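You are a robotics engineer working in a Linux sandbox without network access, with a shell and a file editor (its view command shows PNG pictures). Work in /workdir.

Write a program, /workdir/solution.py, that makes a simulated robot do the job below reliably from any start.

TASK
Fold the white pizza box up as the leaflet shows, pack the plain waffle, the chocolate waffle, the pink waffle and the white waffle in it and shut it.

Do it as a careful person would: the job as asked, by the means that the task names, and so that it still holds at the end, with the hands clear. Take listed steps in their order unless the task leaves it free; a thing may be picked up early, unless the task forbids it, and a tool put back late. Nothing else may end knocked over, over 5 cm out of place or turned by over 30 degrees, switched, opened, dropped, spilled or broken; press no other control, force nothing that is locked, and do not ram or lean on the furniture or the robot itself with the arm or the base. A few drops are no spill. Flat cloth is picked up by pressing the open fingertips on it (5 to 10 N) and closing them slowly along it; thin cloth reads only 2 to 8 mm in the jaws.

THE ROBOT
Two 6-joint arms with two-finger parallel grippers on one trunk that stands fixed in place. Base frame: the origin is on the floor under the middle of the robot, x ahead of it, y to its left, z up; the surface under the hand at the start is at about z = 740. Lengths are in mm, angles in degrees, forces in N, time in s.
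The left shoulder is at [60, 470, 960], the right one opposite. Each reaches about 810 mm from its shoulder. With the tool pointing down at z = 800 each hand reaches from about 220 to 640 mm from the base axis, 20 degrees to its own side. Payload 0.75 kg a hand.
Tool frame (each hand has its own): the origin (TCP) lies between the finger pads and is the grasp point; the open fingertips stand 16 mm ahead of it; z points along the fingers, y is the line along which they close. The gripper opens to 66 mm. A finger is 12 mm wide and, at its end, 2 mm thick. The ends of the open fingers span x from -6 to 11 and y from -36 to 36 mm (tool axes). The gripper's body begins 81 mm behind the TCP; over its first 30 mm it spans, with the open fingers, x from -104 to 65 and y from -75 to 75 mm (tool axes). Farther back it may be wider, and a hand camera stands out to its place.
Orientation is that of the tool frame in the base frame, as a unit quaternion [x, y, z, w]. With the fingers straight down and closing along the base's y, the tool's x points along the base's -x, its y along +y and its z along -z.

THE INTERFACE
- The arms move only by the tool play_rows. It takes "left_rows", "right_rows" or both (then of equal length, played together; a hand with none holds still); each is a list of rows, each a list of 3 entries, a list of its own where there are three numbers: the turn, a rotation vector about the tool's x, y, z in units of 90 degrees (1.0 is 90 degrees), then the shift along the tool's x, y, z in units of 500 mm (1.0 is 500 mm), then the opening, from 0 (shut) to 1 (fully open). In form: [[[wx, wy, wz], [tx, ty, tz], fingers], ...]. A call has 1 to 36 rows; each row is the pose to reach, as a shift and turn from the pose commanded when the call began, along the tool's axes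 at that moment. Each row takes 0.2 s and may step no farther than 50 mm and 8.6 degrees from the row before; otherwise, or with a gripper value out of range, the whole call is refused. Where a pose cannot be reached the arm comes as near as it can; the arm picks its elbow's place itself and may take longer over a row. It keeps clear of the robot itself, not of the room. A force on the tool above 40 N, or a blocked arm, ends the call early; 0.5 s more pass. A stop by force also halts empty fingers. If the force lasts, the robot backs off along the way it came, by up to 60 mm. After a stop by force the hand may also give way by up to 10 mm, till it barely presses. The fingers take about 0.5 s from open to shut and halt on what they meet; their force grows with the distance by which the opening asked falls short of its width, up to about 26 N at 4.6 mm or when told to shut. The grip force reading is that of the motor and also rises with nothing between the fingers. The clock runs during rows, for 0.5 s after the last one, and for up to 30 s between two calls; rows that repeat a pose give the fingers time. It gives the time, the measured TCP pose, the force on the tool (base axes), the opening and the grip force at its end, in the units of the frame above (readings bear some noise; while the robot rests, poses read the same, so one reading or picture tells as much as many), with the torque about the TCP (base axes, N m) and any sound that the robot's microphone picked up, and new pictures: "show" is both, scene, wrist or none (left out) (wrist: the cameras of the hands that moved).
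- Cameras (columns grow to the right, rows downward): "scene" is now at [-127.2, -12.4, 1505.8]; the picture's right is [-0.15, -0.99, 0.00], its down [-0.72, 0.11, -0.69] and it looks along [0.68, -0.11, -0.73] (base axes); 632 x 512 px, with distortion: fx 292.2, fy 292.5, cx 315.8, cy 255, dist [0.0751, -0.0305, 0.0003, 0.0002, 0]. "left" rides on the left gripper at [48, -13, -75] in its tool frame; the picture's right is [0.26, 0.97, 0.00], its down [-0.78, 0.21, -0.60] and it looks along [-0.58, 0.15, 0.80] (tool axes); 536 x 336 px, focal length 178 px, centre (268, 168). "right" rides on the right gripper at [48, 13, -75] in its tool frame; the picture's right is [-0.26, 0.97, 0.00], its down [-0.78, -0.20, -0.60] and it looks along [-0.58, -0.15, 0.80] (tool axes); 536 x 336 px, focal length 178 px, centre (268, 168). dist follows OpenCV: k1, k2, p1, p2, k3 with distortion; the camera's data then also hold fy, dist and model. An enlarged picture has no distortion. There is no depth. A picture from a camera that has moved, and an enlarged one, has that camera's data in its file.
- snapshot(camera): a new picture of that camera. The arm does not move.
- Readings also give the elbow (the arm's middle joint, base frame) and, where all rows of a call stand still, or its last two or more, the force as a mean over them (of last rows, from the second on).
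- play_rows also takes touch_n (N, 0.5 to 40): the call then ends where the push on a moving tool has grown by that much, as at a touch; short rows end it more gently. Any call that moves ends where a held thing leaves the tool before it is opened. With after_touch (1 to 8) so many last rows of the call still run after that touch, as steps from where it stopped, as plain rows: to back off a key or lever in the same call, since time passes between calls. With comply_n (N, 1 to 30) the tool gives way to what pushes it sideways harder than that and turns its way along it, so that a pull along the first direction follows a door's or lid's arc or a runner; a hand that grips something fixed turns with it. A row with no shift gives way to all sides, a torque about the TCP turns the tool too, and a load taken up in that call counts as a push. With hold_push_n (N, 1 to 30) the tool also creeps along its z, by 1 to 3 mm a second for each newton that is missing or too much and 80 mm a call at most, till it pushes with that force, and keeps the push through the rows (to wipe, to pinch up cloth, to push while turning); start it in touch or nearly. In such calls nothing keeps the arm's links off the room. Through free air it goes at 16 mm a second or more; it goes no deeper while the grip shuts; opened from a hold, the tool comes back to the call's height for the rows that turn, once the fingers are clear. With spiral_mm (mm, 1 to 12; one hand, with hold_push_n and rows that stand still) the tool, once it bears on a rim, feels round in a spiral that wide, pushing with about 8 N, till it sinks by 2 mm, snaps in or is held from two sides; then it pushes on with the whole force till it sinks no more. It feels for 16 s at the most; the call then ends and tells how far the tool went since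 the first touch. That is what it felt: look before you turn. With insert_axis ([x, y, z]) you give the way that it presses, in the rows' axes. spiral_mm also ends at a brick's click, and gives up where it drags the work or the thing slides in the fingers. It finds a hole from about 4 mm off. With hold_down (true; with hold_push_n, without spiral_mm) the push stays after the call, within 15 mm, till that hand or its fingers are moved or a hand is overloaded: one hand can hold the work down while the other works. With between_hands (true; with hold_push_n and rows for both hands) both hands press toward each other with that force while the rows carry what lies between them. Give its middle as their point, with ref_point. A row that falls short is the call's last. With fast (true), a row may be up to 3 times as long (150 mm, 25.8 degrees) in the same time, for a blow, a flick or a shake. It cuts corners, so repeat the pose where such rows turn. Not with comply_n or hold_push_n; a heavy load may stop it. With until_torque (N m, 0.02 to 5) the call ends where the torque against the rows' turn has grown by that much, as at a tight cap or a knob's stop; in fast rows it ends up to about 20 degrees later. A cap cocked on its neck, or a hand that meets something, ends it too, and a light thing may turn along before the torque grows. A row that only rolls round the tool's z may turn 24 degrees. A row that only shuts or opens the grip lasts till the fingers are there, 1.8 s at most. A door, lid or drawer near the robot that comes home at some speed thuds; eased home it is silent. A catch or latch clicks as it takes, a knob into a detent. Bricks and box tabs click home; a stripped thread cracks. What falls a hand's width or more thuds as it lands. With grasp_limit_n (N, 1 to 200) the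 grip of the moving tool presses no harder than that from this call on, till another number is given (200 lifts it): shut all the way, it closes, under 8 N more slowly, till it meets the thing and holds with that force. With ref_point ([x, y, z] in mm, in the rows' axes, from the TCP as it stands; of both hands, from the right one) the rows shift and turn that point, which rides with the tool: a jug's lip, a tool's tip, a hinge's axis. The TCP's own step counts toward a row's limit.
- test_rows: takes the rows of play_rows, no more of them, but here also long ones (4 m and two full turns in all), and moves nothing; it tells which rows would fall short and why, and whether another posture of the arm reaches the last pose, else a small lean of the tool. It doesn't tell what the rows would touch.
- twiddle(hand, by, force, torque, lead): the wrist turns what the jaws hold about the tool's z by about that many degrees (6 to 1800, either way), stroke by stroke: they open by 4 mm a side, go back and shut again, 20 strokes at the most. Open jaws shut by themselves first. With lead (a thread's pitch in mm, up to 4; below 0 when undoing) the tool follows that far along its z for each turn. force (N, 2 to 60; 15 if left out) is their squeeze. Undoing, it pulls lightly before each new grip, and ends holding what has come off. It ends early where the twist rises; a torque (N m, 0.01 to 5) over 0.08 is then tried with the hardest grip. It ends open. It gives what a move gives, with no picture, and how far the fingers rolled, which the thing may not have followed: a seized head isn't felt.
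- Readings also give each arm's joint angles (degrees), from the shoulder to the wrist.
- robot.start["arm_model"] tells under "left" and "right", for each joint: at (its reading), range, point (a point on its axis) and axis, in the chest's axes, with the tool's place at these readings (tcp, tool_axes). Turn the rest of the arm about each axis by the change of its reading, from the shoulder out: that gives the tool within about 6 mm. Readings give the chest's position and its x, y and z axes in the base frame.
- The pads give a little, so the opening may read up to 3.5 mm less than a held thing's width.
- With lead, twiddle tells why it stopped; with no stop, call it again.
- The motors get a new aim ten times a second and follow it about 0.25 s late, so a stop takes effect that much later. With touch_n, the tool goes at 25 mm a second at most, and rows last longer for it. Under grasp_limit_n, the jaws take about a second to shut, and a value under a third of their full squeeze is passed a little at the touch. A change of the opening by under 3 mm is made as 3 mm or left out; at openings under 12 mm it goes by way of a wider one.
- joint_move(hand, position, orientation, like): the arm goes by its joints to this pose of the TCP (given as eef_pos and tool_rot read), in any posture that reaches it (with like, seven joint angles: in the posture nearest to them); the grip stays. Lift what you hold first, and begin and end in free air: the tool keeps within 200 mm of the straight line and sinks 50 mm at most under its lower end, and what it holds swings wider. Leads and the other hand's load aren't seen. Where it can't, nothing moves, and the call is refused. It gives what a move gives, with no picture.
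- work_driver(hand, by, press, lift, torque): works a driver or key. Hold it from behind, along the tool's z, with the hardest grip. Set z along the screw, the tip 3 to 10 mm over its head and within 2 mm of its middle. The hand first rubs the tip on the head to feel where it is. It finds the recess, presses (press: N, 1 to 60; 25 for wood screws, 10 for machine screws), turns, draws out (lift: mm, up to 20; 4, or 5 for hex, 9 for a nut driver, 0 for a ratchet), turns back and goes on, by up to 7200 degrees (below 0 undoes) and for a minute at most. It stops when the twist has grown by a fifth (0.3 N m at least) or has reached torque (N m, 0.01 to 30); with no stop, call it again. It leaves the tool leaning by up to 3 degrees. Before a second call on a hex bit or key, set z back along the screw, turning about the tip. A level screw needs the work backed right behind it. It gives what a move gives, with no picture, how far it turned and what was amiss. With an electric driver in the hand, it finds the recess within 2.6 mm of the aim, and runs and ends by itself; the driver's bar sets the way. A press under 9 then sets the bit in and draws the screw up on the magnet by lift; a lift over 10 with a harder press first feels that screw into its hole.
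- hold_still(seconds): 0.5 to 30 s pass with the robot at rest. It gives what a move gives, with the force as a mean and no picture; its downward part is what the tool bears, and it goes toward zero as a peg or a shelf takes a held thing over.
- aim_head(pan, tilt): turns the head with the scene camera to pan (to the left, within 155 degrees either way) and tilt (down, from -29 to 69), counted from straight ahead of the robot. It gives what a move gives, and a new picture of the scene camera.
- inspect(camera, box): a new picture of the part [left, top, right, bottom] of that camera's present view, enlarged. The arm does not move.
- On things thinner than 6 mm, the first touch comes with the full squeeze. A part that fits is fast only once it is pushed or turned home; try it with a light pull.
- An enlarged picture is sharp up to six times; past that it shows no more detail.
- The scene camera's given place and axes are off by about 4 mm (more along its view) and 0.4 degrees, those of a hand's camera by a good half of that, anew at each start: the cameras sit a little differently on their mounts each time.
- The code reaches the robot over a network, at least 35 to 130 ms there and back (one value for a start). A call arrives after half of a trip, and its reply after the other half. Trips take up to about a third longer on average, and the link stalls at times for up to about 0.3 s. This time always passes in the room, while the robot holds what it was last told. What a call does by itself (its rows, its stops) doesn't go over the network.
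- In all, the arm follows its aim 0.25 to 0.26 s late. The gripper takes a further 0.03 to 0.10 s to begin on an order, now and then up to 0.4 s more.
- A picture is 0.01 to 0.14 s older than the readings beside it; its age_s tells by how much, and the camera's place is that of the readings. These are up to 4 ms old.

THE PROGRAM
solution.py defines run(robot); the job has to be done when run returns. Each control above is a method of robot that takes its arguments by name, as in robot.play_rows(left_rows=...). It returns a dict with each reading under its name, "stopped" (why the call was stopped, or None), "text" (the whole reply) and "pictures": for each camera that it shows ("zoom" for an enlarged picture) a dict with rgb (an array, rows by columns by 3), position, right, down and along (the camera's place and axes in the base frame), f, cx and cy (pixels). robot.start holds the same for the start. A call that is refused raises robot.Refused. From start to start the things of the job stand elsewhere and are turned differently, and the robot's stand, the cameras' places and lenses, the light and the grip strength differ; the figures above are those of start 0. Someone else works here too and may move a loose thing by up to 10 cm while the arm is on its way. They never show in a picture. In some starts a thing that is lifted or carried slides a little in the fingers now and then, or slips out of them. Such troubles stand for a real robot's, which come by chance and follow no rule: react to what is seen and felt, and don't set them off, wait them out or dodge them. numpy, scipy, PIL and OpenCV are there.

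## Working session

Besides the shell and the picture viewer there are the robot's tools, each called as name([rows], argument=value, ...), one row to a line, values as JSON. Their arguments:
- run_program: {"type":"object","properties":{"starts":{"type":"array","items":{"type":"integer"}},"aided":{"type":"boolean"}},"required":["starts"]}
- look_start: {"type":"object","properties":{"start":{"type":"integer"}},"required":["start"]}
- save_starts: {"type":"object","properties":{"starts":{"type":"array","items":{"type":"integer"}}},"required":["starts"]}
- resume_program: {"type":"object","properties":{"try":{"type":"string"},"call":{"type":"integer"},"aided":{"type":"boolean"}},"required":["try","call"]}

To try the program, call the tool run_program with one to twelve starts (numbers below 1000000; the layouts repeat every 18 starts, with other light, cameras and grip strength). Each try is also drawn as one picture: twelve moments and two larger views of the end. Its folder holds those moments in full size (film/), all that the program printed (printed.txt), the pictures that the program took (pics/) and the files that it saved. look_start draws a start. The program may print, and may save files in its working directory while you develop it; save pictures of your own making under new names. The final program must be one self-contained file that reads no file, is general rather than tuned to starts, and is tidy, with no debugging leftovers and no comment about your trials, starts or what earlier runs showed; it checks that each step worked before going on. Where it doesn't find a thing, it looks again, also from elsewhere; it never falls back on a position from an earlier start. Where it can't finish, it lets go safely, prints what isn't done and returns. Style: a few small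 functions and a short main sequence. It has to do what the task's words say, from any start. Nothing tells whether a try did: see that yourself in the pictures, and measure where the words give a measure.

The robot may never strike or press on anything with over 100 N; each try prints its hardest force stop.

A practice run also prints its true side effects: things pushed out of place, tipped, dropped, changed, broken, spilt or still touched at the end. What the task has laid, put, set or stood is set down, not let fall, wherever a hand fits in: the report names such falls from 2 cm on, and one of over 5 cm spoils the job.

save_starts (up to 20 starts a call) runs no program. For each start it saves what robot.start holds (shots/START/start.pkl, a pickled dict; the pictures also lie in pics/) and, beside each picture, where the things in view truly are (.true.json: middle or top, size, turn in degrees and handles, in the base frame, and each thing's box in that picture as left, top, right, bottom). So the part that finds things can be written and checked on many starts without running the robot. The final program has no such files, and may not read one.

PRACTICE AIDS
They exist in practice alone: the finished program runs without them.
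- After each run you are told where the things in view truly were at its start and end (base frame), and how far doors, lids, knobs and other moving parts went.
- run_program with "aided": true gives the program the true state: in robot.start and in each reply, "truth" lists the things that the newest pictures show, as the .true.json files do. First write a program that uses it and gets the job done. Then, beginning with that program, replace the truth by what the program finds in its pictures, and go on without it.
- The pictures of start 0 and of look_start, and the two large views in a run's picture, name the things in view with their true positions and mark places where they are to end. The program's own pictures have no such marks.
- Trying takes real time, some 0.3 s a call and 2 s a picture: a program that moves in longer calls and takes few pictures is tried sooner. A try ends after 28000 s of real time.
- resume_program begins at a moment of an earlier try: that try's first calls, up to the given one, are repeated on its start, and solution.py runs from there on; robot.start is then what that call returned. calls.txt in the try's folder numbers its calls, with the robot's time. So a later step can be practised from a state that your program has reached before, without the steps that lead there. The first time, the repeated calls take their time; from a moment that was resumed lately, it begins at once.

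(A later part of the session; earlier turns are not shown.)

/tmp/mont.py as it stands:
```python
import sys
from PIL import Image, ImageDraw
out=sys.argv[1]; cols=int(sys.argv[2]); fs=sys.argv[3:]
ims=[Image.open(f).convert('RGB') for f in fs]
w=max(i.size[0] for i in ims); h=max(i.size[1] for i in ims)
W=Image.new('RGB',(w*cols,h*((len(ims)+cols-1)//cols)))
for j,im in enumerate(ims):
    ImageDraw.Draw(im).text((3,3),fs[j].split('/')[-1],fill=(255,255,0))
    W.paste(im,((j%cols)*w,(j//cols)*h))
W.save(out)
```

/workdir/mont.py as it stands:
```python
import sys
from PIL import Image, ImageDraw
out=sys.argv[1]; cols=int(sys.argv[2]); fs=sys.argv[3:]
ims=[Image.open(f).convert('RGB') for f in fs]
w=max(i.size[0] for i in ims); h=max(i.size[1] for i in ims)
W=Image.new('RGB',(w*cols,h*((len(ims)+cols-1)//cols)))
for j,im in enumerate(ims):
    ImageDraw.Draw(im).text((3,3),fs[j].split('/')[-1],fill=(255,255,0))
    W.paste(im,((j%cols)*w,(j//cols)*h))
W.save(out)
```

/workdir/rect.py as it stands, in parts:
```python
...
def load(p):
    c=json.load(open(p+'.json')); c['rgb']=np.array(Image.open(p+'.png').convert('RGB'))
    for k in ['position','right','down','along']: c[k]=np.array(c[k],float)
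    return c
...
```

```bash
cd /workdir && cat dev/blank.py dev/calib.py && for e in e17 e19 e20 e22 e24 e25 e26; do echo "#### $e"; cat dev/$e.py; done; cat dry.py lib.py
```

```text
# ---------------------------------------------------------------- the flat blank

HALF_OUTLINE = [(42, -183.5), (44, -186.7), (74, -186.7), (76, -183.5), (101.5, -183.5), (104, -135.5), (104, -129),
                (108, -129), (110, -135.4), (145, -135.4), (155, -115.4), (155, -75.7), (157, -75.7), (157, 75.7),
                (155, 75.7), (155, 113), (145, 133), (110, 133), (102.4, 136), (110, 137), (120, 143), (132, 158),
                (144.5, 182), (144.5, 254), (102.4, 270), (102.4, 277.2), (97.5, 277.2), (86, 317.8)]
OUTLINE = np.array(HALF_OUTLINE + [(-x, y) for x, y in HALF_OUTLINE[::-1]])
SLOTS = [np.array([(a, -74.7), (a, -70), (b, -70), (b, -74.7)]) for a, b in ((41, 77), (-77, -41))]


def rim(polygon, step=5.0):
    """Points along a polygon's longer edges, with the directions along the edge and out of the polygon."""
    points, along = [], []
    for a, b in zip(polygon, np.roll(polygon, -1, 0)):
        length = np.linalg.norm(b - a)
        for t in np.arange(2.5, length - 2.4, step) if length > 4.5 else ():
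            points.append((*(a + (b - a) * t / length), CARD))
            along.append((*(b - a) / length, 0))
    return np.array(points), np.array(along), np.cross(along, UP)


BLANK_RIM = [np.concatenate(part) for part in zip(rim(OUTLINE), *(rim(slot, 3) for slot in SLOTS))]


def placed(pose, points):
    """Box-frame points in the base frame, for a pose (x, y, yaw) of the box."""
    return np.asarray(points, float) @ turn(UP, pose[2]).T + vec(pose[0], pose[1], TABLE)


def rim_at(pose, edge=BLANK_RIM):
    R = turn(UP, pose[2]).T
    return placed(pose, edge[0]), edge[1] @ R, edge[2] @ R


def rough_blank(view):
    """The best match of the blank's outline on the table, and how good it is."""
    cell = 3.0
    xs, ys = np.arange(-130, 1000, cell), np.arange(-560, 720, cell)
    blue = view.from_above(xs, ys, TABLE + CARD)[..., 2].astype(np.float32)
    middle = blue[(xs > 260) & (xs < 580)][:, (ys > -200) & (ys < 380)]
    card = np.percentile(middle, 85)
    paleness = np.clip((blue / card - 0.72) / 0.2, 0, 1).astype(np.float32)
    best = (-1, None)
    for yaw in range(0, 360, 3):
        shape = np.zeros((240, 240), np.uint8)
        corners = OUTLINE @ turn(UP, yaw)[:2, :2].T / cell + 120
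        cv2.fillPoly(shape, [np.round(corners[:, ::-1] * 16).astype(np.int32)], 1, shift=4)
        inside = (shape - cv2.erode(shape, np.ones((9, 9)))).astype(np.float32)
        outside = (cv2.dilate(shape, np.ones((9, 9))) - shape).astype(np.float32)
        score = cv2.matchTemplate(paleness, inside / inside.sum() - outside / outside.sum(), cv2.TM_CCORR)
        row, column = np.unravel_index(score.argmax(), score.shape)
        if score.max() > best[0]:
            best = (score.max(), vec(xs[row + 120], ys[column + 120], yaw))
    return best


def fit_rim(view, pose, edge=BLANK_RIM, reaches=(8, 4, 2, 2)):
    """The pose that lays an outline on the picture's edges, and the share of the outline that was met."""
    for reach in reaches:
        at, across = view.normals(*rim_at(pose, edge))
        found, ok = view.edges(at, across, reach)
        fit = least_squares(lambda p: misses(view, placed(p, edge[0][ok]), found[ok], across[ok]), pose,
                            loss="cauchy", f_scale=max(0.5, reach / 5))
        pose = fit.x
    return pose, (np.abs(fit.fun) < 1.2).sum() / len(at)




# ---------------------------------------------------------------- measuring the robot against the blank

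SIGHTS = [(-110, 120, 10, 0, 0), (110, 110, 25, 20, 45), (0, 150, 15, -30, -50),
          (-60, 100, 30, 35, -80), (70, 100, 25, -35, 80), (20, 130, 5, 0, 20)]
LIKELY_ERROR = np.r_[[3.0] * 6, [8.0] * 3, [0.4] * 3, [2.5] * 3, [0.3] * 3]


def park(rig, arm):
    place = vec(290, -400 * arm.side, 1010)
    if np.linalg.norm(arm.aim[0] - place) > 1:
        rig.jump(arm, place, leaning(15 * arm.side, 10))


def fingers_in(view):
    """Where the dark fingers hide the picture of a hand's camera."""
    dark = (cv2.GaussianBlur(view.rgb, (0, 0), 1).max(2) < 0.42 * np.percentile(view.rgb, 90)).astype(np.uint8)
    dark[:100] = 0
    return cv2.dilate(cv2.morphologyEx(dark, cv2.MORPH_OPEN, np.ones((7, 7))), np.ones((13, 13)))


def sighted_rim(view, pose, span):
    """The blank's edges as found by a camera that may be turned by `span` from its given axes."""
    edge, hidden = rim_at(pose), fingers_in(view)
    at, across = view.normals(*edge)
    near = view.shows(at, -20)
    rays = (edge[0][near] - view.place) @ view.axes
    grid = np.stack(np.meshgrid(*[np.arange(-span, span + 0.1)] * 3), -1).reshape(-1, 3)
    turned = rays @ spin(grid)
    at = turned[..., :2] / np.maximum(turned[..., 2:], 1) * view.focal + view.centre
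    light = gaussian_filter(view.light, 1.3)
    drop = np.clip(sample(light, at - 2.5 * across[near]) - sample(light, at + 2.5 * across[near]), -0.3, 0.3)
    nudge = np.r_[0, 0, 0, view.axes @ grid[(drop * view.shows(at) * (sample(hidden, at) == 0)).sum(1).argmax()]]
    for reach in (7, 4, 2.5, 2):
        at, across = view.nudged(nudge).normals(*edge)
        found, ok = view.edges(at, across, reach)
        ok &= sample(hidden, at) == 0
        seen = edge[0][ok], found[ok], across[ok]
        fit = least_squares(lambda n: np.r_[misses(view.nudged(n), *seen), n * ([0.03] * 3 + [0.1] * 3)], nudge,
                            loss="cauchy", f_scale=max(0.4, reach / 5))
        nudge = fit.x
    return seen, (np.abs(fit.fun) < 0.8).sum()


def fit_arm(arm, sights):
    """Sets the arm's error to what best explains its pictures; gives the share of edge points that agree."""
    def residuals(error):
        return np.concatenate([misses(arm.camera(view, q, error), *seen) for view, q, seen in sights]
                              + [0.5 * error / LIKELY_ERROR])
    for scale in (3, 0.5):
        fit = least_squares(residuals, arm.error, loss="cauchy", f_scale=scale, x_scale=LIKELY_ERROR)
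        arm.error = fit.x
    return np.mean(np.abs(fit.fun) < 0.8)


def calibrate(rig, arm, pose):
    middle, sights = placed(pose, (0, 66, 0)), []
    for aside, height, lean, swing, roll in SIGHTS:
        p = vec(middle[0] - 70, middle[1] + aside - 40 * arm.side, TABLE + height)
        R = leaning(bearing(p - arm.shoulder) + swing, lean, roll)
        while arm.joints(p, R) is None or arm.joints(p, R)[2] < 50:
            p[:2] += 20 * unit(arm.shoulder - p)[:2]
        rig.jump(arm, p, R)
        rig.call("hold_still", seconds=0.5)
        view = rig.glance(arm)
        seen, count = sighted_rim(view, pose, 7 if len(sights) < 2 else 3)
        if count > 60:
            sights.append((view, arm.q, seen))
            agreement = fit_arm(arm, sights)
            print('   sight', count, len(seen[0]), round(agreement, 2))
    park(rig, arm)
    return len(sights) >= 4 and agreement > 0.7


def survey(rig):
    """Finds the blank in the scene camera and corrects that camera by the blank's known size."""
    rig.scene = View(rig.call("aim_head", pan=0.0, tilt=55.0)["pictures"]["scene"])
    score, pose = rough_blank(rig.scene)
    pose, _ = fit_rim(rig.scene, pose, reaches=(3, 2))
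    view = rig.zoom(rim_at(pose)[0])
    pose, share = fit_rim(view, pose)
    at, across = view.normals(*rim_at(pose))
    found, ok = view.edges(at, across, 3)
    fit = least_squares(lambda v: np.r_[misses(view.nudged(v[3:]), placed(v[:3], BLANK_RIM[0][ok]), found[ok], across[ok]),
                                        v[3:] * ([0.25] * 3 + [3] * 3)], np.r_[pose, np.zeros(6)], loss="cauchy", f_scale=0.5)
    rig.head_error = fit.x[3:]
    print('survey', score, share, pose, fit.x, np.median(np.abs(fit.fun)))
    return fit.x[:3]
#### e17


def side_up(rig, box, side, s, dwell):
    name = side + 'side'
    lift(rig, box, name, [0, 30, -30], 50.5); look(rig, box, **{name: range(0, 40, 4)})
    sweep(rig, box, name, [45, -45], (5, 48, 90, 150), (53, 46, 43, 38), [(0, 30), (-s * 30, 30), (0, 65), (0, -30), (0, -65)], dwell=dwell)
    look(rig, box, **{name: range(20, 100, 4)})


def ears_in(rig, box, side, s):
    for ear, e in (('front ear', -1), ('back ear', 1)):
        sweep(rig, box, side + ear, [0], (-38, 90, 155), (49, 45, 44), [(0, -30 * e), (-s * 40, -30 * e), (0, -60 * e), (-s * 40, -60 * e)], 0.4)
        box.folds[side + 'side'] = 72
        look(rig, box, **{side + ear: range(0, 110, 5)})


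def run(robot):
    rig, box = begin(robot, '009_start16')
    try:
        look(rig, box)
        side_up(rig, box, 'right ', 1, 0.5)
        tow(rig, box, 'right side', vec(385, 120, 180)); look(rig, box)
        side_up(rig, box, 'left ', -1, 10); end(rig, box, 's0.pkl')
        ears_in(rig, box, 'left ', -1)
        tow(rig, box, 'left side', vec(435, 120, 180)); look(rig, box)
        ears_in(rig, box, 'right ', 1)
        tow(rig, box, 'right side', vec(420, 120, 180)); look(rig, box)
        lift(rig, box, 'liner', [0], 48); look(rig, box); end(rig, box, 's1.pkl')
        global EVERY; EVERY = 3
        roll_front(rig, box); look(rig, box)
    finally:
        end(rig, box)
#### e19


def run(robot):
    rig, box = begin(robot, '036_start16', 's0.pkl')
    arm, other = rig.left, rig.right
    box.folds.update(front=90, ledge=58, liner=122)
    PLATFORM[0] = 205
    def see(tag): rig.glance(arm); truth(rig, f'{tag} w {arm.width} F {other.force} tip {box.frame()[0].T @ (other.tip() - box.frame()[1])}')
    def do(a, *w, **k):
        for n in range(4):
            stop = rig.move(a, *w, **k)
            if not stop or 'force' in stop: return stop
    def tabs():
        closeup(rig, arm, box.point((59, -72, 3)), 28); rig.zoom(box.point([(-30, -60, 0), (-90, -85, 10)]), 4)
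    try:
        rig.glance(other); closeup(rig, other, box.point((59, -72, 3)), 28); closeup(rig, other, box.point((-59, -72, 3)), 28); tabs()
        do(other, (None, None, None, FREE)); rise(rig, other, 110)
        cost, poses = approach(other, box, [box.point((85, -74.5, 56.5))], other=bulk_along(arm, [arm.aim]))
        p, R = poses[0]
        do(other, (other.aim[0] - 60 * Y,)); rig.jump(other, p + 70 * UP - 130 * Y, R); do(other, (p + 50 * UP,), (p + 8 * UP,)); do(other, (p,), pace=3); see('on top')
        for f in (8, 16, 24):
            do(other, (p - f / 10 * UP, None, None, -f * UP), (), pace=2); see(f'push {f}')
        tabs()
        for w in (13, 18, 24, 18, 13, 0):
            do(arm, (None, None, w), (), ()); do(other, (p - f / 10 * UP, None, None, -f * UP), (), pace=2); see(f'width {w}')
            if w in (24, 0): tabs()
        do(other, (p + 20 * UP, None, None, FREE), ()); see('off')
        do(arm, (None, None, 20), ()); see('20')
        do(arm, (None, None, 40), ()); see('40')
    finally:
        end(rig, box)
#### e20


def run(robot):
    rig, box = begin(robot, '041_start16', 'state.pkl')
    arm, other = rig.left, rig.right
    def see(tag):
        rig.glance(arm); T = {t['name'].replace('white pizza box', '').strip(): t for t in rig.reply.get('truth', [])}
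        print('  ', tag, [T[k]['now'] for k in ('front wall', 'wall top', 'inner wall') if k in T], f'w {arm.width} F {other.force} tip {box.frame()[0].T @ (other.tip() - box.frame()[1])}')
    def do(a, *w, **k):
        for n in range(4):
            stop = rig.move(a, *w, **k)
            if not stop or 'force' in stop: return stop
    def tabs():
        closeup(rig, arm, box.point((59, -72, 3)), 28)
    try:
        p = other.aim[0]
        see('start'); print(other.aim[3])
        do(arm, (None, None, 11), (), ()); see('11')
        for f in (27, 30, 33):
            if do(other, (None, None, None, -f * UP), (), pace=2): break
            see(f'push {f}')
        tabs()
        for w in (0, 12, 0, 12):
            do(arm, (None, None, w), (), ()); see(f'width {w}')
        tabs()
        do(other, (None, None, None, FREE), ()); see('free')
        do(other, (p + 20 * UP,), ()); see('off')
        do(arm, (None, None, 20), ()); see('20')
        do(arm, (None, None, 40), ()); see('40')
    finally:
        end(rig, box)
#### e22


def tuck(rig, box, name, length, spots):
    lift(rig, box, name, [0, 15, -15], length)
    sweep(rig, box, name, [0, 20, -20], (5, 48, 90, 170), (length + 2.5, length - 4.5, length - 7, length - 10), spots, dwell=2)
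    look(rig, box, **{name: range(20, 120, 4)})


def run(robot):
    rig, box = begin(robot, '043_start16', 's0.pkl')
    try:
        tow(rig, box, 'left side', vec(385, 140, 180)); look(rig, box)
        tuck(rig, box, 'left wing', 42, [(0, 200), (0, 170), (30, 200)]); end(rig, box, 's0.pkl')
        tuck(rig, box, 'flap', 41, [(0, 200), (0, 170), (30, 200)])
    finally:
        end(rig, box)
#### e24


# steps; back wall, lid; the fingertip's distance from the lid's crease; the lean of the hand
RAISE = np.array([(0, 14, 8, 118, 46), (2, 25, 14, 118, 46), (6, 42, 24, 118, 46), (9, 60, 24, 90, 46), (13, 88, 20, 70, 46)])
SHUT = np.array([(0, 36, 8, 118, 46), (3, 44, 24, 118, 46), (6, 58, 26, 85, 46), (9, 72, 28, 60, 46), (12, 89, 35, 62, 44),
                 (16, 90, 60, 62, 40), (21, 90, 90, 62, 35)])


def swing_path(arm, box, table):
    course = np.column_stack([np.interp(np.arange(table[-1, 0] + 1), table[:, 0], part) for part in table.T[1:]])
    def poses(aside, roll):
        for back, lid, reach, lean in course:
            c, s = polar(max(back + lid, 60))
            point = Box(box.pose, back=back, lid=lid).point((0, 277.2, -1.5), "lid") - (147.9 - reach) * box.way(vec(0, c, s))
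            yield tip_at(point, turn(box.way(Y), aside) @ leaning(box.pose[2] - 90, lean, roll))
    return list(poses(*easiest(product(range(-30, 31, 10), (-90, 0, 90)), lambda *c: abs(c[0]) / 2 + 20 * (c[1] == 0) + awkwardness(arm, list(poses(*c))[::2]))))


def run(robot):
    rig, box = begin(robot, '044_start16', 'state.pkl')
    holder, arm = rig.left, rig.right
    def see(tag=''):
        rig.zoom(box.point([(-110, -90, 0), (110, 280, 0), (-110, 100, 200), (110, -90, 0)]), 0); truth(rig, f'{tag} lag {arm.lag().round()} H {holder.force.round()}')
    try:
        grip = lambda aside, finger: (box.point((0, -76, 40)), turn(box.way(Y), aside) @ attitude(-UP, finger * box.way(Y)))
        stance = easiest(product(range(-30, 31, 10), (-1, 1)), lambda *c: abs(c[0]) + awkwardness(holder, [grip(*c)]))
        p, R = grip(*stance)
        path = swing_path(arm, box, RAISE)
        come_down(rig, holder, p, R, 40)
        rig.move(holder, (None, None, 0), (), (), (), grasp_limit_n=200); print('w', holder.width)
        come_down(rig, arm, path[0][0] + 50 * box.way(Y), path[0][1], 0)
        edge, tilt = box.point((0, -80.5, 0)), turn(box.way(X), 17)
        rig.move(holder, (edge + tilt @ (p - edge) + 2 * UP, tilt @ R), (), pace=3); see('tilted')
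        rig.move(arm, path[0], (), pace=12)
        rig.move(holder, (p, R, None, -4 * UP), (), pace=3); see('down')
        for k in range(0, 14, 5):
            rig.move(arm, *path[k:k + 5], pace=14); see(f'{k}')
        rig.move(arm, *path[::-1][:8], (path[3][0] + 50 * box.way(Y),), pace=20); see('back')
        rig.move(holder, (None, None, 30, FREE), ()); rise(rig, holder)
        look(rig, box, back=range(20, 70, 5), lid=range(0, 30, 4)); end(rig, box, 's0.pkl')
        path = swing_path(arm, box, SHUT)
        pose = lambda aside, roll: tip_at(box.point((0, -78, 54.5)), turn(box.way(Y), aside) @ leaning(box.pose[2] + 90, 35, roll))
        hold(rig, holder, pose(*easiest(product(range(-30, 31, 10), (-90, 0, 90)), lambda *c: abs(c[0]) / 2 + awkwardness(holder, [pose(*c)]))), 5)
        come_down(rig, arm, path[0][0] + 25 * box.way(Y), path[0][1], 0, 20)
        for k in range(0, 15, 5):
            rig.move(arm, *path[k:k + 5], pace=14); see(f'{k}')
        for k in range(15, 22):
            rig.move(arm, path[k], (), pace=8); see(f'{k}')
        rig.move(arm, (path[-1][0] - 3 * UP,), (), pace=3); see('deeper'); end(rig, box, 's1.pkl')
        rig.move(arm, (path[-1][0] + 30 * UP,), (), pace=5); see('off')
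        rise(rig, arm); rig.call('hold_still', seconds=3); see('later')
    finally:
        end(rig, box)
#### e25


# steps; back wall, lid; the fingertip's distance from the lid's crease; the lean of the hand
RAISE = np.array([(0, 14, 8, 118, 46), (2, 25, 14, 118, 46), (6, 42, 24, 118, 46), (9, 60, 24, 90, 46), (13, 88, 20, 70, 46)])
SHUT = np.array([(0, 26, 0, 118, 46), (3, 44, 24, 118, 46), (6, 58, 26, 85, 46), (9, 72, 28, 60, 46), (12, 89, 35, 62, 44),
                 (16, 90, 60, 62, 40), (21, 90, 90, 62, 35)])


def swing_path(arm, box, table):
    course = np.column_stack([np.interp(np.arange(table[-1, 0] + 1), table[:, 0], part) for part in table.T[1:]])
    def poses(aside, roll):
        for back, lid, reach, lean in course:
            c, s = polar(max(back + lid, 60))
            point = Box(box.pose, back=back, lid=lid).point((0, 277.2, -1.5), "lid") - (147.9 - reach) * box.way(vec(0, c, s))
            yield tip_at(point, turn(box.way(Y), aside) @ leaning(box.pose[2] - 90, lean, roll))
    return list(poses(*easiest(product(range(-30, 31, 10), (-90, 0, 90)), lambda *c: abs(c[0]) / 2 + 20 * (c[1] == 0) + awkwardness(arm, list(poses(*c))[::2]))))


def run(robot):
    rig, box = begin(robot, '046_start16', 's0.pkl')
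    holder, arm = rig.left, rig.right
    def see(tag=''):
        rig.zoom(box.point([(-110, -90, 0), (110, 280, 0), (-110, 100, 200), (110, -90, 0)]), 0); truth(rig, f'{tag} lag {arm.lag().round()} H {holder.force.round()}')
    try:
        path = swing_path(arm, box, SHUT)
        pose = lambda aside, roll: tip_at(box.point((0, -78, 54.5)), turn(box.way(Y), aside) @ leaning(box.pose[2] + 90, 35, roll))
        hold(rig, holder, pose(*easiest(product(range(-30, 31, 10), (-90, 0, 90)), lambda *c: abs(c[0]) / 2 + awkwardness(holder, [pose(*c)]))), 5)
        come_down(rig, arm, path[0][0] + 50 * box.way(Y), path[0][1], 0, 100)
        for k in range(0, 15, 5):
            rig.move(arm, *path[k:k + 5], pace=14); see(f'{k}')
        for k in range(15, 22):
            rig.move(arm, path[k], (), pace=8); see(f'{k}')
        rig.move(arm, (path[-1][0] - 3 * UP,), (), pace=3); see('deeper'); end(rig, box, 's1.pkl')
        rig.move(arm, (path[-1][0] + 30 * UP,), (), pace=5); see('off')
        rise(rig, arm); rig.call('hold_still', seconds=3); see('later')
    finally:
        end(rig, box)
#### e26


def run(robot):
    rig, box = begin(robot, '047_start16', 's1.pkl')
    holder, arm = rig.left, rig.right
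    def see(tag=''):
        rig.zoom(box.point([(-110, -90, 0), (110, 120, 0), (-110, 100, 100), (110, -90, 0)]), 0); truth(rig, f'{tag} tip {(box.frame()[0].T @ (arm.tip() - box.frame()[1])).round()} F {arm.force.round()} H {holder.force.round()}')
    try:
        p = arm.aim[0]
        for f in (5, 10, 16):
            rig.move(arm, (p - f / 3 * UP, None, None, -f * UP), (), pace=2); see(f'push {f}')
        rig.move(holder, (None, None, None, FREE), (holder.aim[0] + 20 * UP - 20 * box.way(Y),))
        R = holder.aim[1]; q = tip_at(box.point((0, -58, 53)), R)[0]
        rig.move(holder, (q + 20 * UP,), (q,), pace=4); see('front')
        rig.move(arm, (p + 30 * UP, None, None, FREE), (p + 80 * UP + 60 * box.way(Y),), pace=10); see('R off')
        for d, f in ((2, 3), (5, 6), (8, 10), (10, 15)):
            rig.move(holder, (q - d * UP, None, None, -f * UP), (), pace=2); see(f'L {d} {f}')
        rig.call('hold_still', seconds=20); see('dwell')
        rig.move(holder, (q + 10 * UP, None, None, FREE), (), pace=3); see('off')
        rig.move(holder, (q + 80 * UP - 80 * box.way(Y),)); rig.call('hold_still', seconds=3); see('later')
    finally:
        end(rig, box)
# dry run of solution.py: planning only, the arms follow their aims perfectly
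import pickle,sys,os,time
os.chdir('/tmp'); G={'__name__':'x'}; exec(open('/workdir/solution.py').read(),G); Rig=G['Rig']; np=G['np']
def land(arm,step):
    q=arm.joints(*step[:2],arm.q)
    if q is None: raise G['Trouble'](f'dry: {arm.name} cannot reach {step[0].round()}')
    arm.q,arm.aim,arm.width,arm.force=q,step,step[2]+3,-np.array(step[3])+[0,0,4]
def jump(self,arm,p,R): arm.q=arm.joints(p,R) if arm.joints(p,R) is not None else arm.q; land(arm,(p,R,arm.aim[2],G['FREE']))
def play(self,paths,**k):
    for arm,path in paths.items():
        for s in path:
            q=arm.q; land(arm,s)
            if abs(arm.q-q).max()>30 or arm.q[4]<8: print('   !! wrist',arm.name,s[0].round(),q.round(),arm.q.round())
Rig.jump,Rig.play=jump,play
Rig.glance=lambda *a:None; Rig.zoom=lambda *a:None; Rig.call=lambda s,*a,**k:{}
G['look']=lambda *a,**k:None; G['truth']=lambda *a:{}; G['dump']=G['save_state']=lambda *a,**k:None
class R: start=pickle.load(open('/workdir/shots/16/start.pkl','rb'))
t=time.time(); G['run'](R()); print('dry ok',round(time.time()-t),'s')
import pickle,json,sys,time,glob,os
from PIL import Image
for f in os.environ.get('MODS','geo cam blank arm calib box plan moves').split(): exec(open(f'/workdir/dev/{f}.py').read())
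np.set_printoptions(precision=2,suppress=True,linewidth=200)
def sheet(ims,cols,out='/tmp/a.png'):
    h=max(i.shape[0] for i in ims); w=max(i.shape[1] for i in ims); W=np.zeros((h*-(-len(ims)//cols),w*cols,3),np.uint8)
    for j,i in enumerate(ims): W[j//cols*h:j//cols*h+i.shape[0],j%cols*w:j%cols*w+i.shape[1]]=i
    Image.fromarray(W).save(out)
def pic(p):
    c=json.load(open(p+'.json')); c['rgb']=np.array(Image.open(p+'.png').convert('RGB')); return c
def truths(i):
    T={}
    for c in ['scene','left','right']:
        for t in json.load(open(f'/workdir/shots/{i}/pics/000_{c}.true.json'))['things']: T[t['name']]=t
    return T
def log(run): return pickle.load(open(glob.glob(f'/workdir/runs/{run}*/log.pkl')[0],'rb'))
def arms(i=16):
    s=pickle.load(open(f'/workdir/shots/{i}/start.pkl','rb')); return {h:Arm(h,s) for h in ('left','right')}
def trace(run, calls, hands=('left','right')):
    L=log(run); A=arms()
    for i in calls:
        c,S,r=L[i-1]
        if 'left_eef_pos' not in r: continue
        nxt=L[min(i,len(L)-1)][1]
        for h in hands:
            a=A[h]; a.error=S[h][1]; a.read(r); p,R=a.pose()
            print(i,c[:5],h,'tip',(p+R@fingertip()).round(1),'err',(p-nxt[h][2][0]).round(1),'F',a.force,'w',a.width,'q',a.q.round())
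def overlay(view, box):
    im=view.rgb.copy()
    for p in outline(view,box)[2]: cv2.circle(im,tuple(np.round(p*8).astype(int)),6,(255,0,0),-1,cv2.LINE_AA,3)
    return im
def folded(box): return ' '.join(f"{''.join(w[0] for w in k.split()) if ' ' in k else k}={v:.0f}" for k,v in box.folds.items() if abs(v)>.5)
```

View /workdir/start0/pics/000_scene.png

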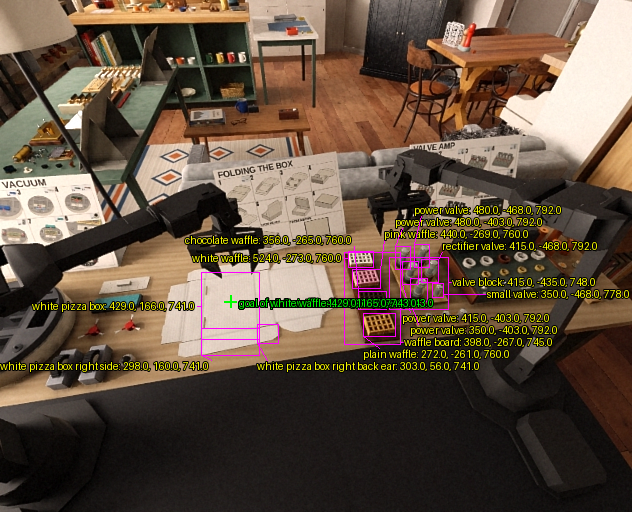

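```bash
cd /workdir && ls runs | tr '\n' ' '; ls *.png *.py 2>/dev/null | tr '\n' ' '; ls runs/00[12]*/pics | head -30; cat shots/16/pics/000_scene.true.json | python3 -c "
import json,sys
d=json.load(sys.stdin)
for t in d['things']:
    if 'pizza' in t['name'] or 'waffle' in t['name']: print({k:v for k,v in t.items() if k!='box'})
print([k for k in d])
"
```

```text
002_start0 003_start0 004_start0 005_start16 006_start16 007_start16 007_start3 007_start4 008_start16 008_start4 009_start16 010_start16 011_start16 012_start16 013_start16 014_start16 015_start16 016_start16 017_start16 018_start16 019_start16 020_start16 021_start16 022_start16 023_start16 024_start16 025_start16 026_start16 027_start16 028_start16 029_start16 030_start16 031_start16 032_start16 033_start16 034_start16 035_start16 036_start16 037_start16 038_start16 039_start16 040_start16 041_start16 042_start16 043_start16 044_start16 045_start16 046_start16 047_start16 048_start16 calfit.py dry.py idfit.py kfit.py lib.py mont.py ov.py pnp.py rect.py solution.py 000_left.json
000_left.png
000_right.json
000_right.png
000_scene.json
000_scene.png
001_scene.json
001_scene.png
002_zoom.json
002_zoom.png
003_zoom.json
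003_zoom.png
004_zoom.json
004_zoom.png
005_zoom.json
005_zoom.png
006_zoom.json
006_zoom.png
007_zoom.json
007_zoom.png
008_zoom.json
008_zoom.png
009_zoom.json
009_zoom.png
010_zoom.json
010_zoom.png
011_zoom.json
011_zoom.png
012_zoom.json
012_zoom.png
{'name': 'white pizza box', 'centre': [408.0, 100.0, 741.0], 'size': [213.0, 158.0, 3.0], 'yaw': 178.0, 'tilt': 0, 'foot_top_z': [740.0, 743.0]}
{'name': 'plain waffle', 'centre': [346.0, -306.0, 760.0], 'size': [76.0, 52.0, 21.0], 'yaw': -92.0, 'tilt': 0, 'foot_top_z': [750.0, 771.0]}
{'name': 'white pizza box inside', 'top': [408.0, 98.0, 743.0], 'size': [186.0, 121.0], 'yaw': 178.0}
{'name': 'chocolate waffle', 'centre': [430.0, -314.0, 760.0], 'size': [76.0, 52.0, 21.0], 'yaw': -99.0, 'tilt': 0, 'foot_top_z': [750.0, 771.0]}
{'name': 'pink waffle', 'centre': [513.0, -322.0, 760.0], 'size': [76.0, 52.0, 21.0], 'yaw': -93.0, 'tilt': 0, 'foot_top_z': [750.0, 771.0]}
{'name': 'white waffle', 'centre': [597.0, -330.0, 760.0], 'size': [76.0, 52.0, 21.0], 'yaw': -97.0, 'tilt': 0, 'foot_top_z': [750.0, 771.0]}
{'name': 'waffle board', 'centre': [472.0, -318.0, 745.0], 'size': [100.0, 340.0, 10.0], 'yaw': -95.0, 'tilt': 0, 'foot_top_z': [740.0, 750.0]}
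{'name': 'white pizza box back wall', 'centre': [404.0, -4.0, 741.0], 'moves': 'turns', 'axis': [-1.0, 0.04, 0.0], 'pivot': [405.0, 21.0, 741.0], 'now': -0.0, 'shut_open': [90.0, 0.0]}
{'name': 'white pizza box right back ear', 'centre': [273.0, 2.0, 741.0], 'handles': [[276.0, -20.0, 741.0]], 'moves': 'turns', 'axis': [-1.0, 0.04, 0.0], 'pivot': [273.0, 30.0, 741.0], 'now': 0.0, 'shut_open': [90.0, 0.0]}
{'name': 'white pizza box right side', 'centre': [277.0, 105.0, 741.0], 'moves': 'turns', 'axis': [0.04, 1.0, 0.0], 'pivot': [302.0, 104.0, 741.0], 'now': 0.0, 'shut_open': [90.0, 0.0]}
['time_s', 'things']
```

```bash
cd /workdir && python3 mont.py /tmp/a.png 4 runs/002_start0/pics/00[2-9]_zoom.png && python3 -c "
from PIL import Image
print(Image.open('/tmp/a.png').size)"; cat runs/048_start16/printed.txt | cut -c1-200; cat runs/047_start16/printed.txt | cut -c1-200
```

```text
(2528, 1022)
   T 2 push 5 tip [-8. 21. 50.] F [4. 3. 9.] H [ 1. -1. 10.] top=77 lid=92 fw=90 iw=102 flap=99 bw=90 RFe=90 LBe=90 Lw=100 RBe=91 (373, 143, 741, -179, 0)
   T 4 push 10 tip [-8. 21. 50.] F [ 5.  6. 15.] H [ 1. -0. 10.]  
   T 6 push 16 tip [-8. 21. 50.] F [ 5.  6. 21.] H [ 1.  0. 10.]  
   T 9 front tip [-7. 21. 50.] F [ 4.  4. 21.] H [ 1. -0.  3.]  
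   T 11 R off tip [ -1.  76. 133.] F [ 6.  8. -3.] H [ 2. -1.  3.] flap=98 bw=89 Ls=90 Rw=100 (368, 140, 741, -179, 0)
   T 13 L 2 3 tip [ -1.  77. 133.] F [ 6.  7. -2.] H [-5.  3.  5.] lid=93 (369, 140, 742, -179, 0)
   T 15 L 5 6 tip [ -1.  77. 133.] F [ 6.  6. -2.] H [-3.  2. 13.] lid=94 (369, 140, 741, -179, 0)
   T 17 L 8 10 tip [ -1.  77. 133.] F [ 5.  6. -2.] H [-2.  3. 24.] top=80 iw=99 
   T 19 L 10 15 tip [ -1.  77. 133.] F [ 5.  7. -2.] H [-1. -0. 27.] top=83 iw=96 (369, 140, 742, -179, 0)
   T 21 dwell tip [ -1.  77. 137.] F [ 2.  3. -1.] H [-2.  0. 29.] top=88 iw=92 (369, 140, 741, -179, 0)
   T 23 off tip [ -1.  77. 137.] F [ 2.  2. -0.] H [ 2. -1. -3.] top=87 fw=89 lid=89 bw=87 (368, 141, 741, -179, 0)
   T 26 later tip [ -1.  77. 138.] F [ 2.  2. -0.] H [ 4. -1. -3.] lid=57 bw=53 LBe=87 RBe=89 (368, 142, 741, -179, 0)
STATE state.pkl at call 629
   easiest 10 [0, 90]
   easiest 0 [0, -90]
   T 10 0 lag [-1.  1.  1.] H [ 1.  1. 10.] top=77 fw=90 flap=99 iw=102 lid=3 RFe=90 Lw=100 Rw=100 bw=63 Ls=89 (373, 142, 742, -179, 0)
   T 12 5 lag [-2.  2. -0.] H [ 1. -0. 11.] lid=4 bw=84 LBe=89 RBe=91 
   T 14 10 lag [-11.   7.  -1.] H [-0.  2. 14.] lid=40 bw=90 LBe=90 (373, 142, 744, -179, 2)
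   T 16 15 lag [-11.   6.  -1.] H [-1.  2. 13.] lid=48 
   T 18 16 lag [-11.   7.  -0.] H [-1.  2. 11.] lid=55 
   T 20 17 lag [-11.   6.  -1.] H [-0.  0. 12.] lid=62 
   T 22 18 lag [-11.   6.  -2.] H [ 1.  1. 11.] lid=68 (373, 142, 743, -179, 1)
   T 24 19 lag [-11.   4.  -3.] H [ 1. -0. 11.] lid=74 
   T 26 20 lag [-10.   4.  -2.] H [ 1. -0. 10.] lid=79 (373, 143, 742, -179, 0)
   T 28 21 lag [-10.   3.  -3.] H [ 1. -1. 11.] flap=98 lid=85 (373, 143, 741, -179, 0)
   T 30 deeper lag [-9.  3. -4.] H [ 0. -0. 11.] lid=87 
STATE s1.pkl at call 603
   T 32 off lag [-3.  1. -1.] H [ 2.  0. 10.] lid=68 bw=85 LBe=89 (373, 143, 742, -179, 0)
   T 35 later lag [-1.  1. -3.] H [ 0.  0. 10.] lid=57 Rs=89 
STATE state.pkl at call 608
```

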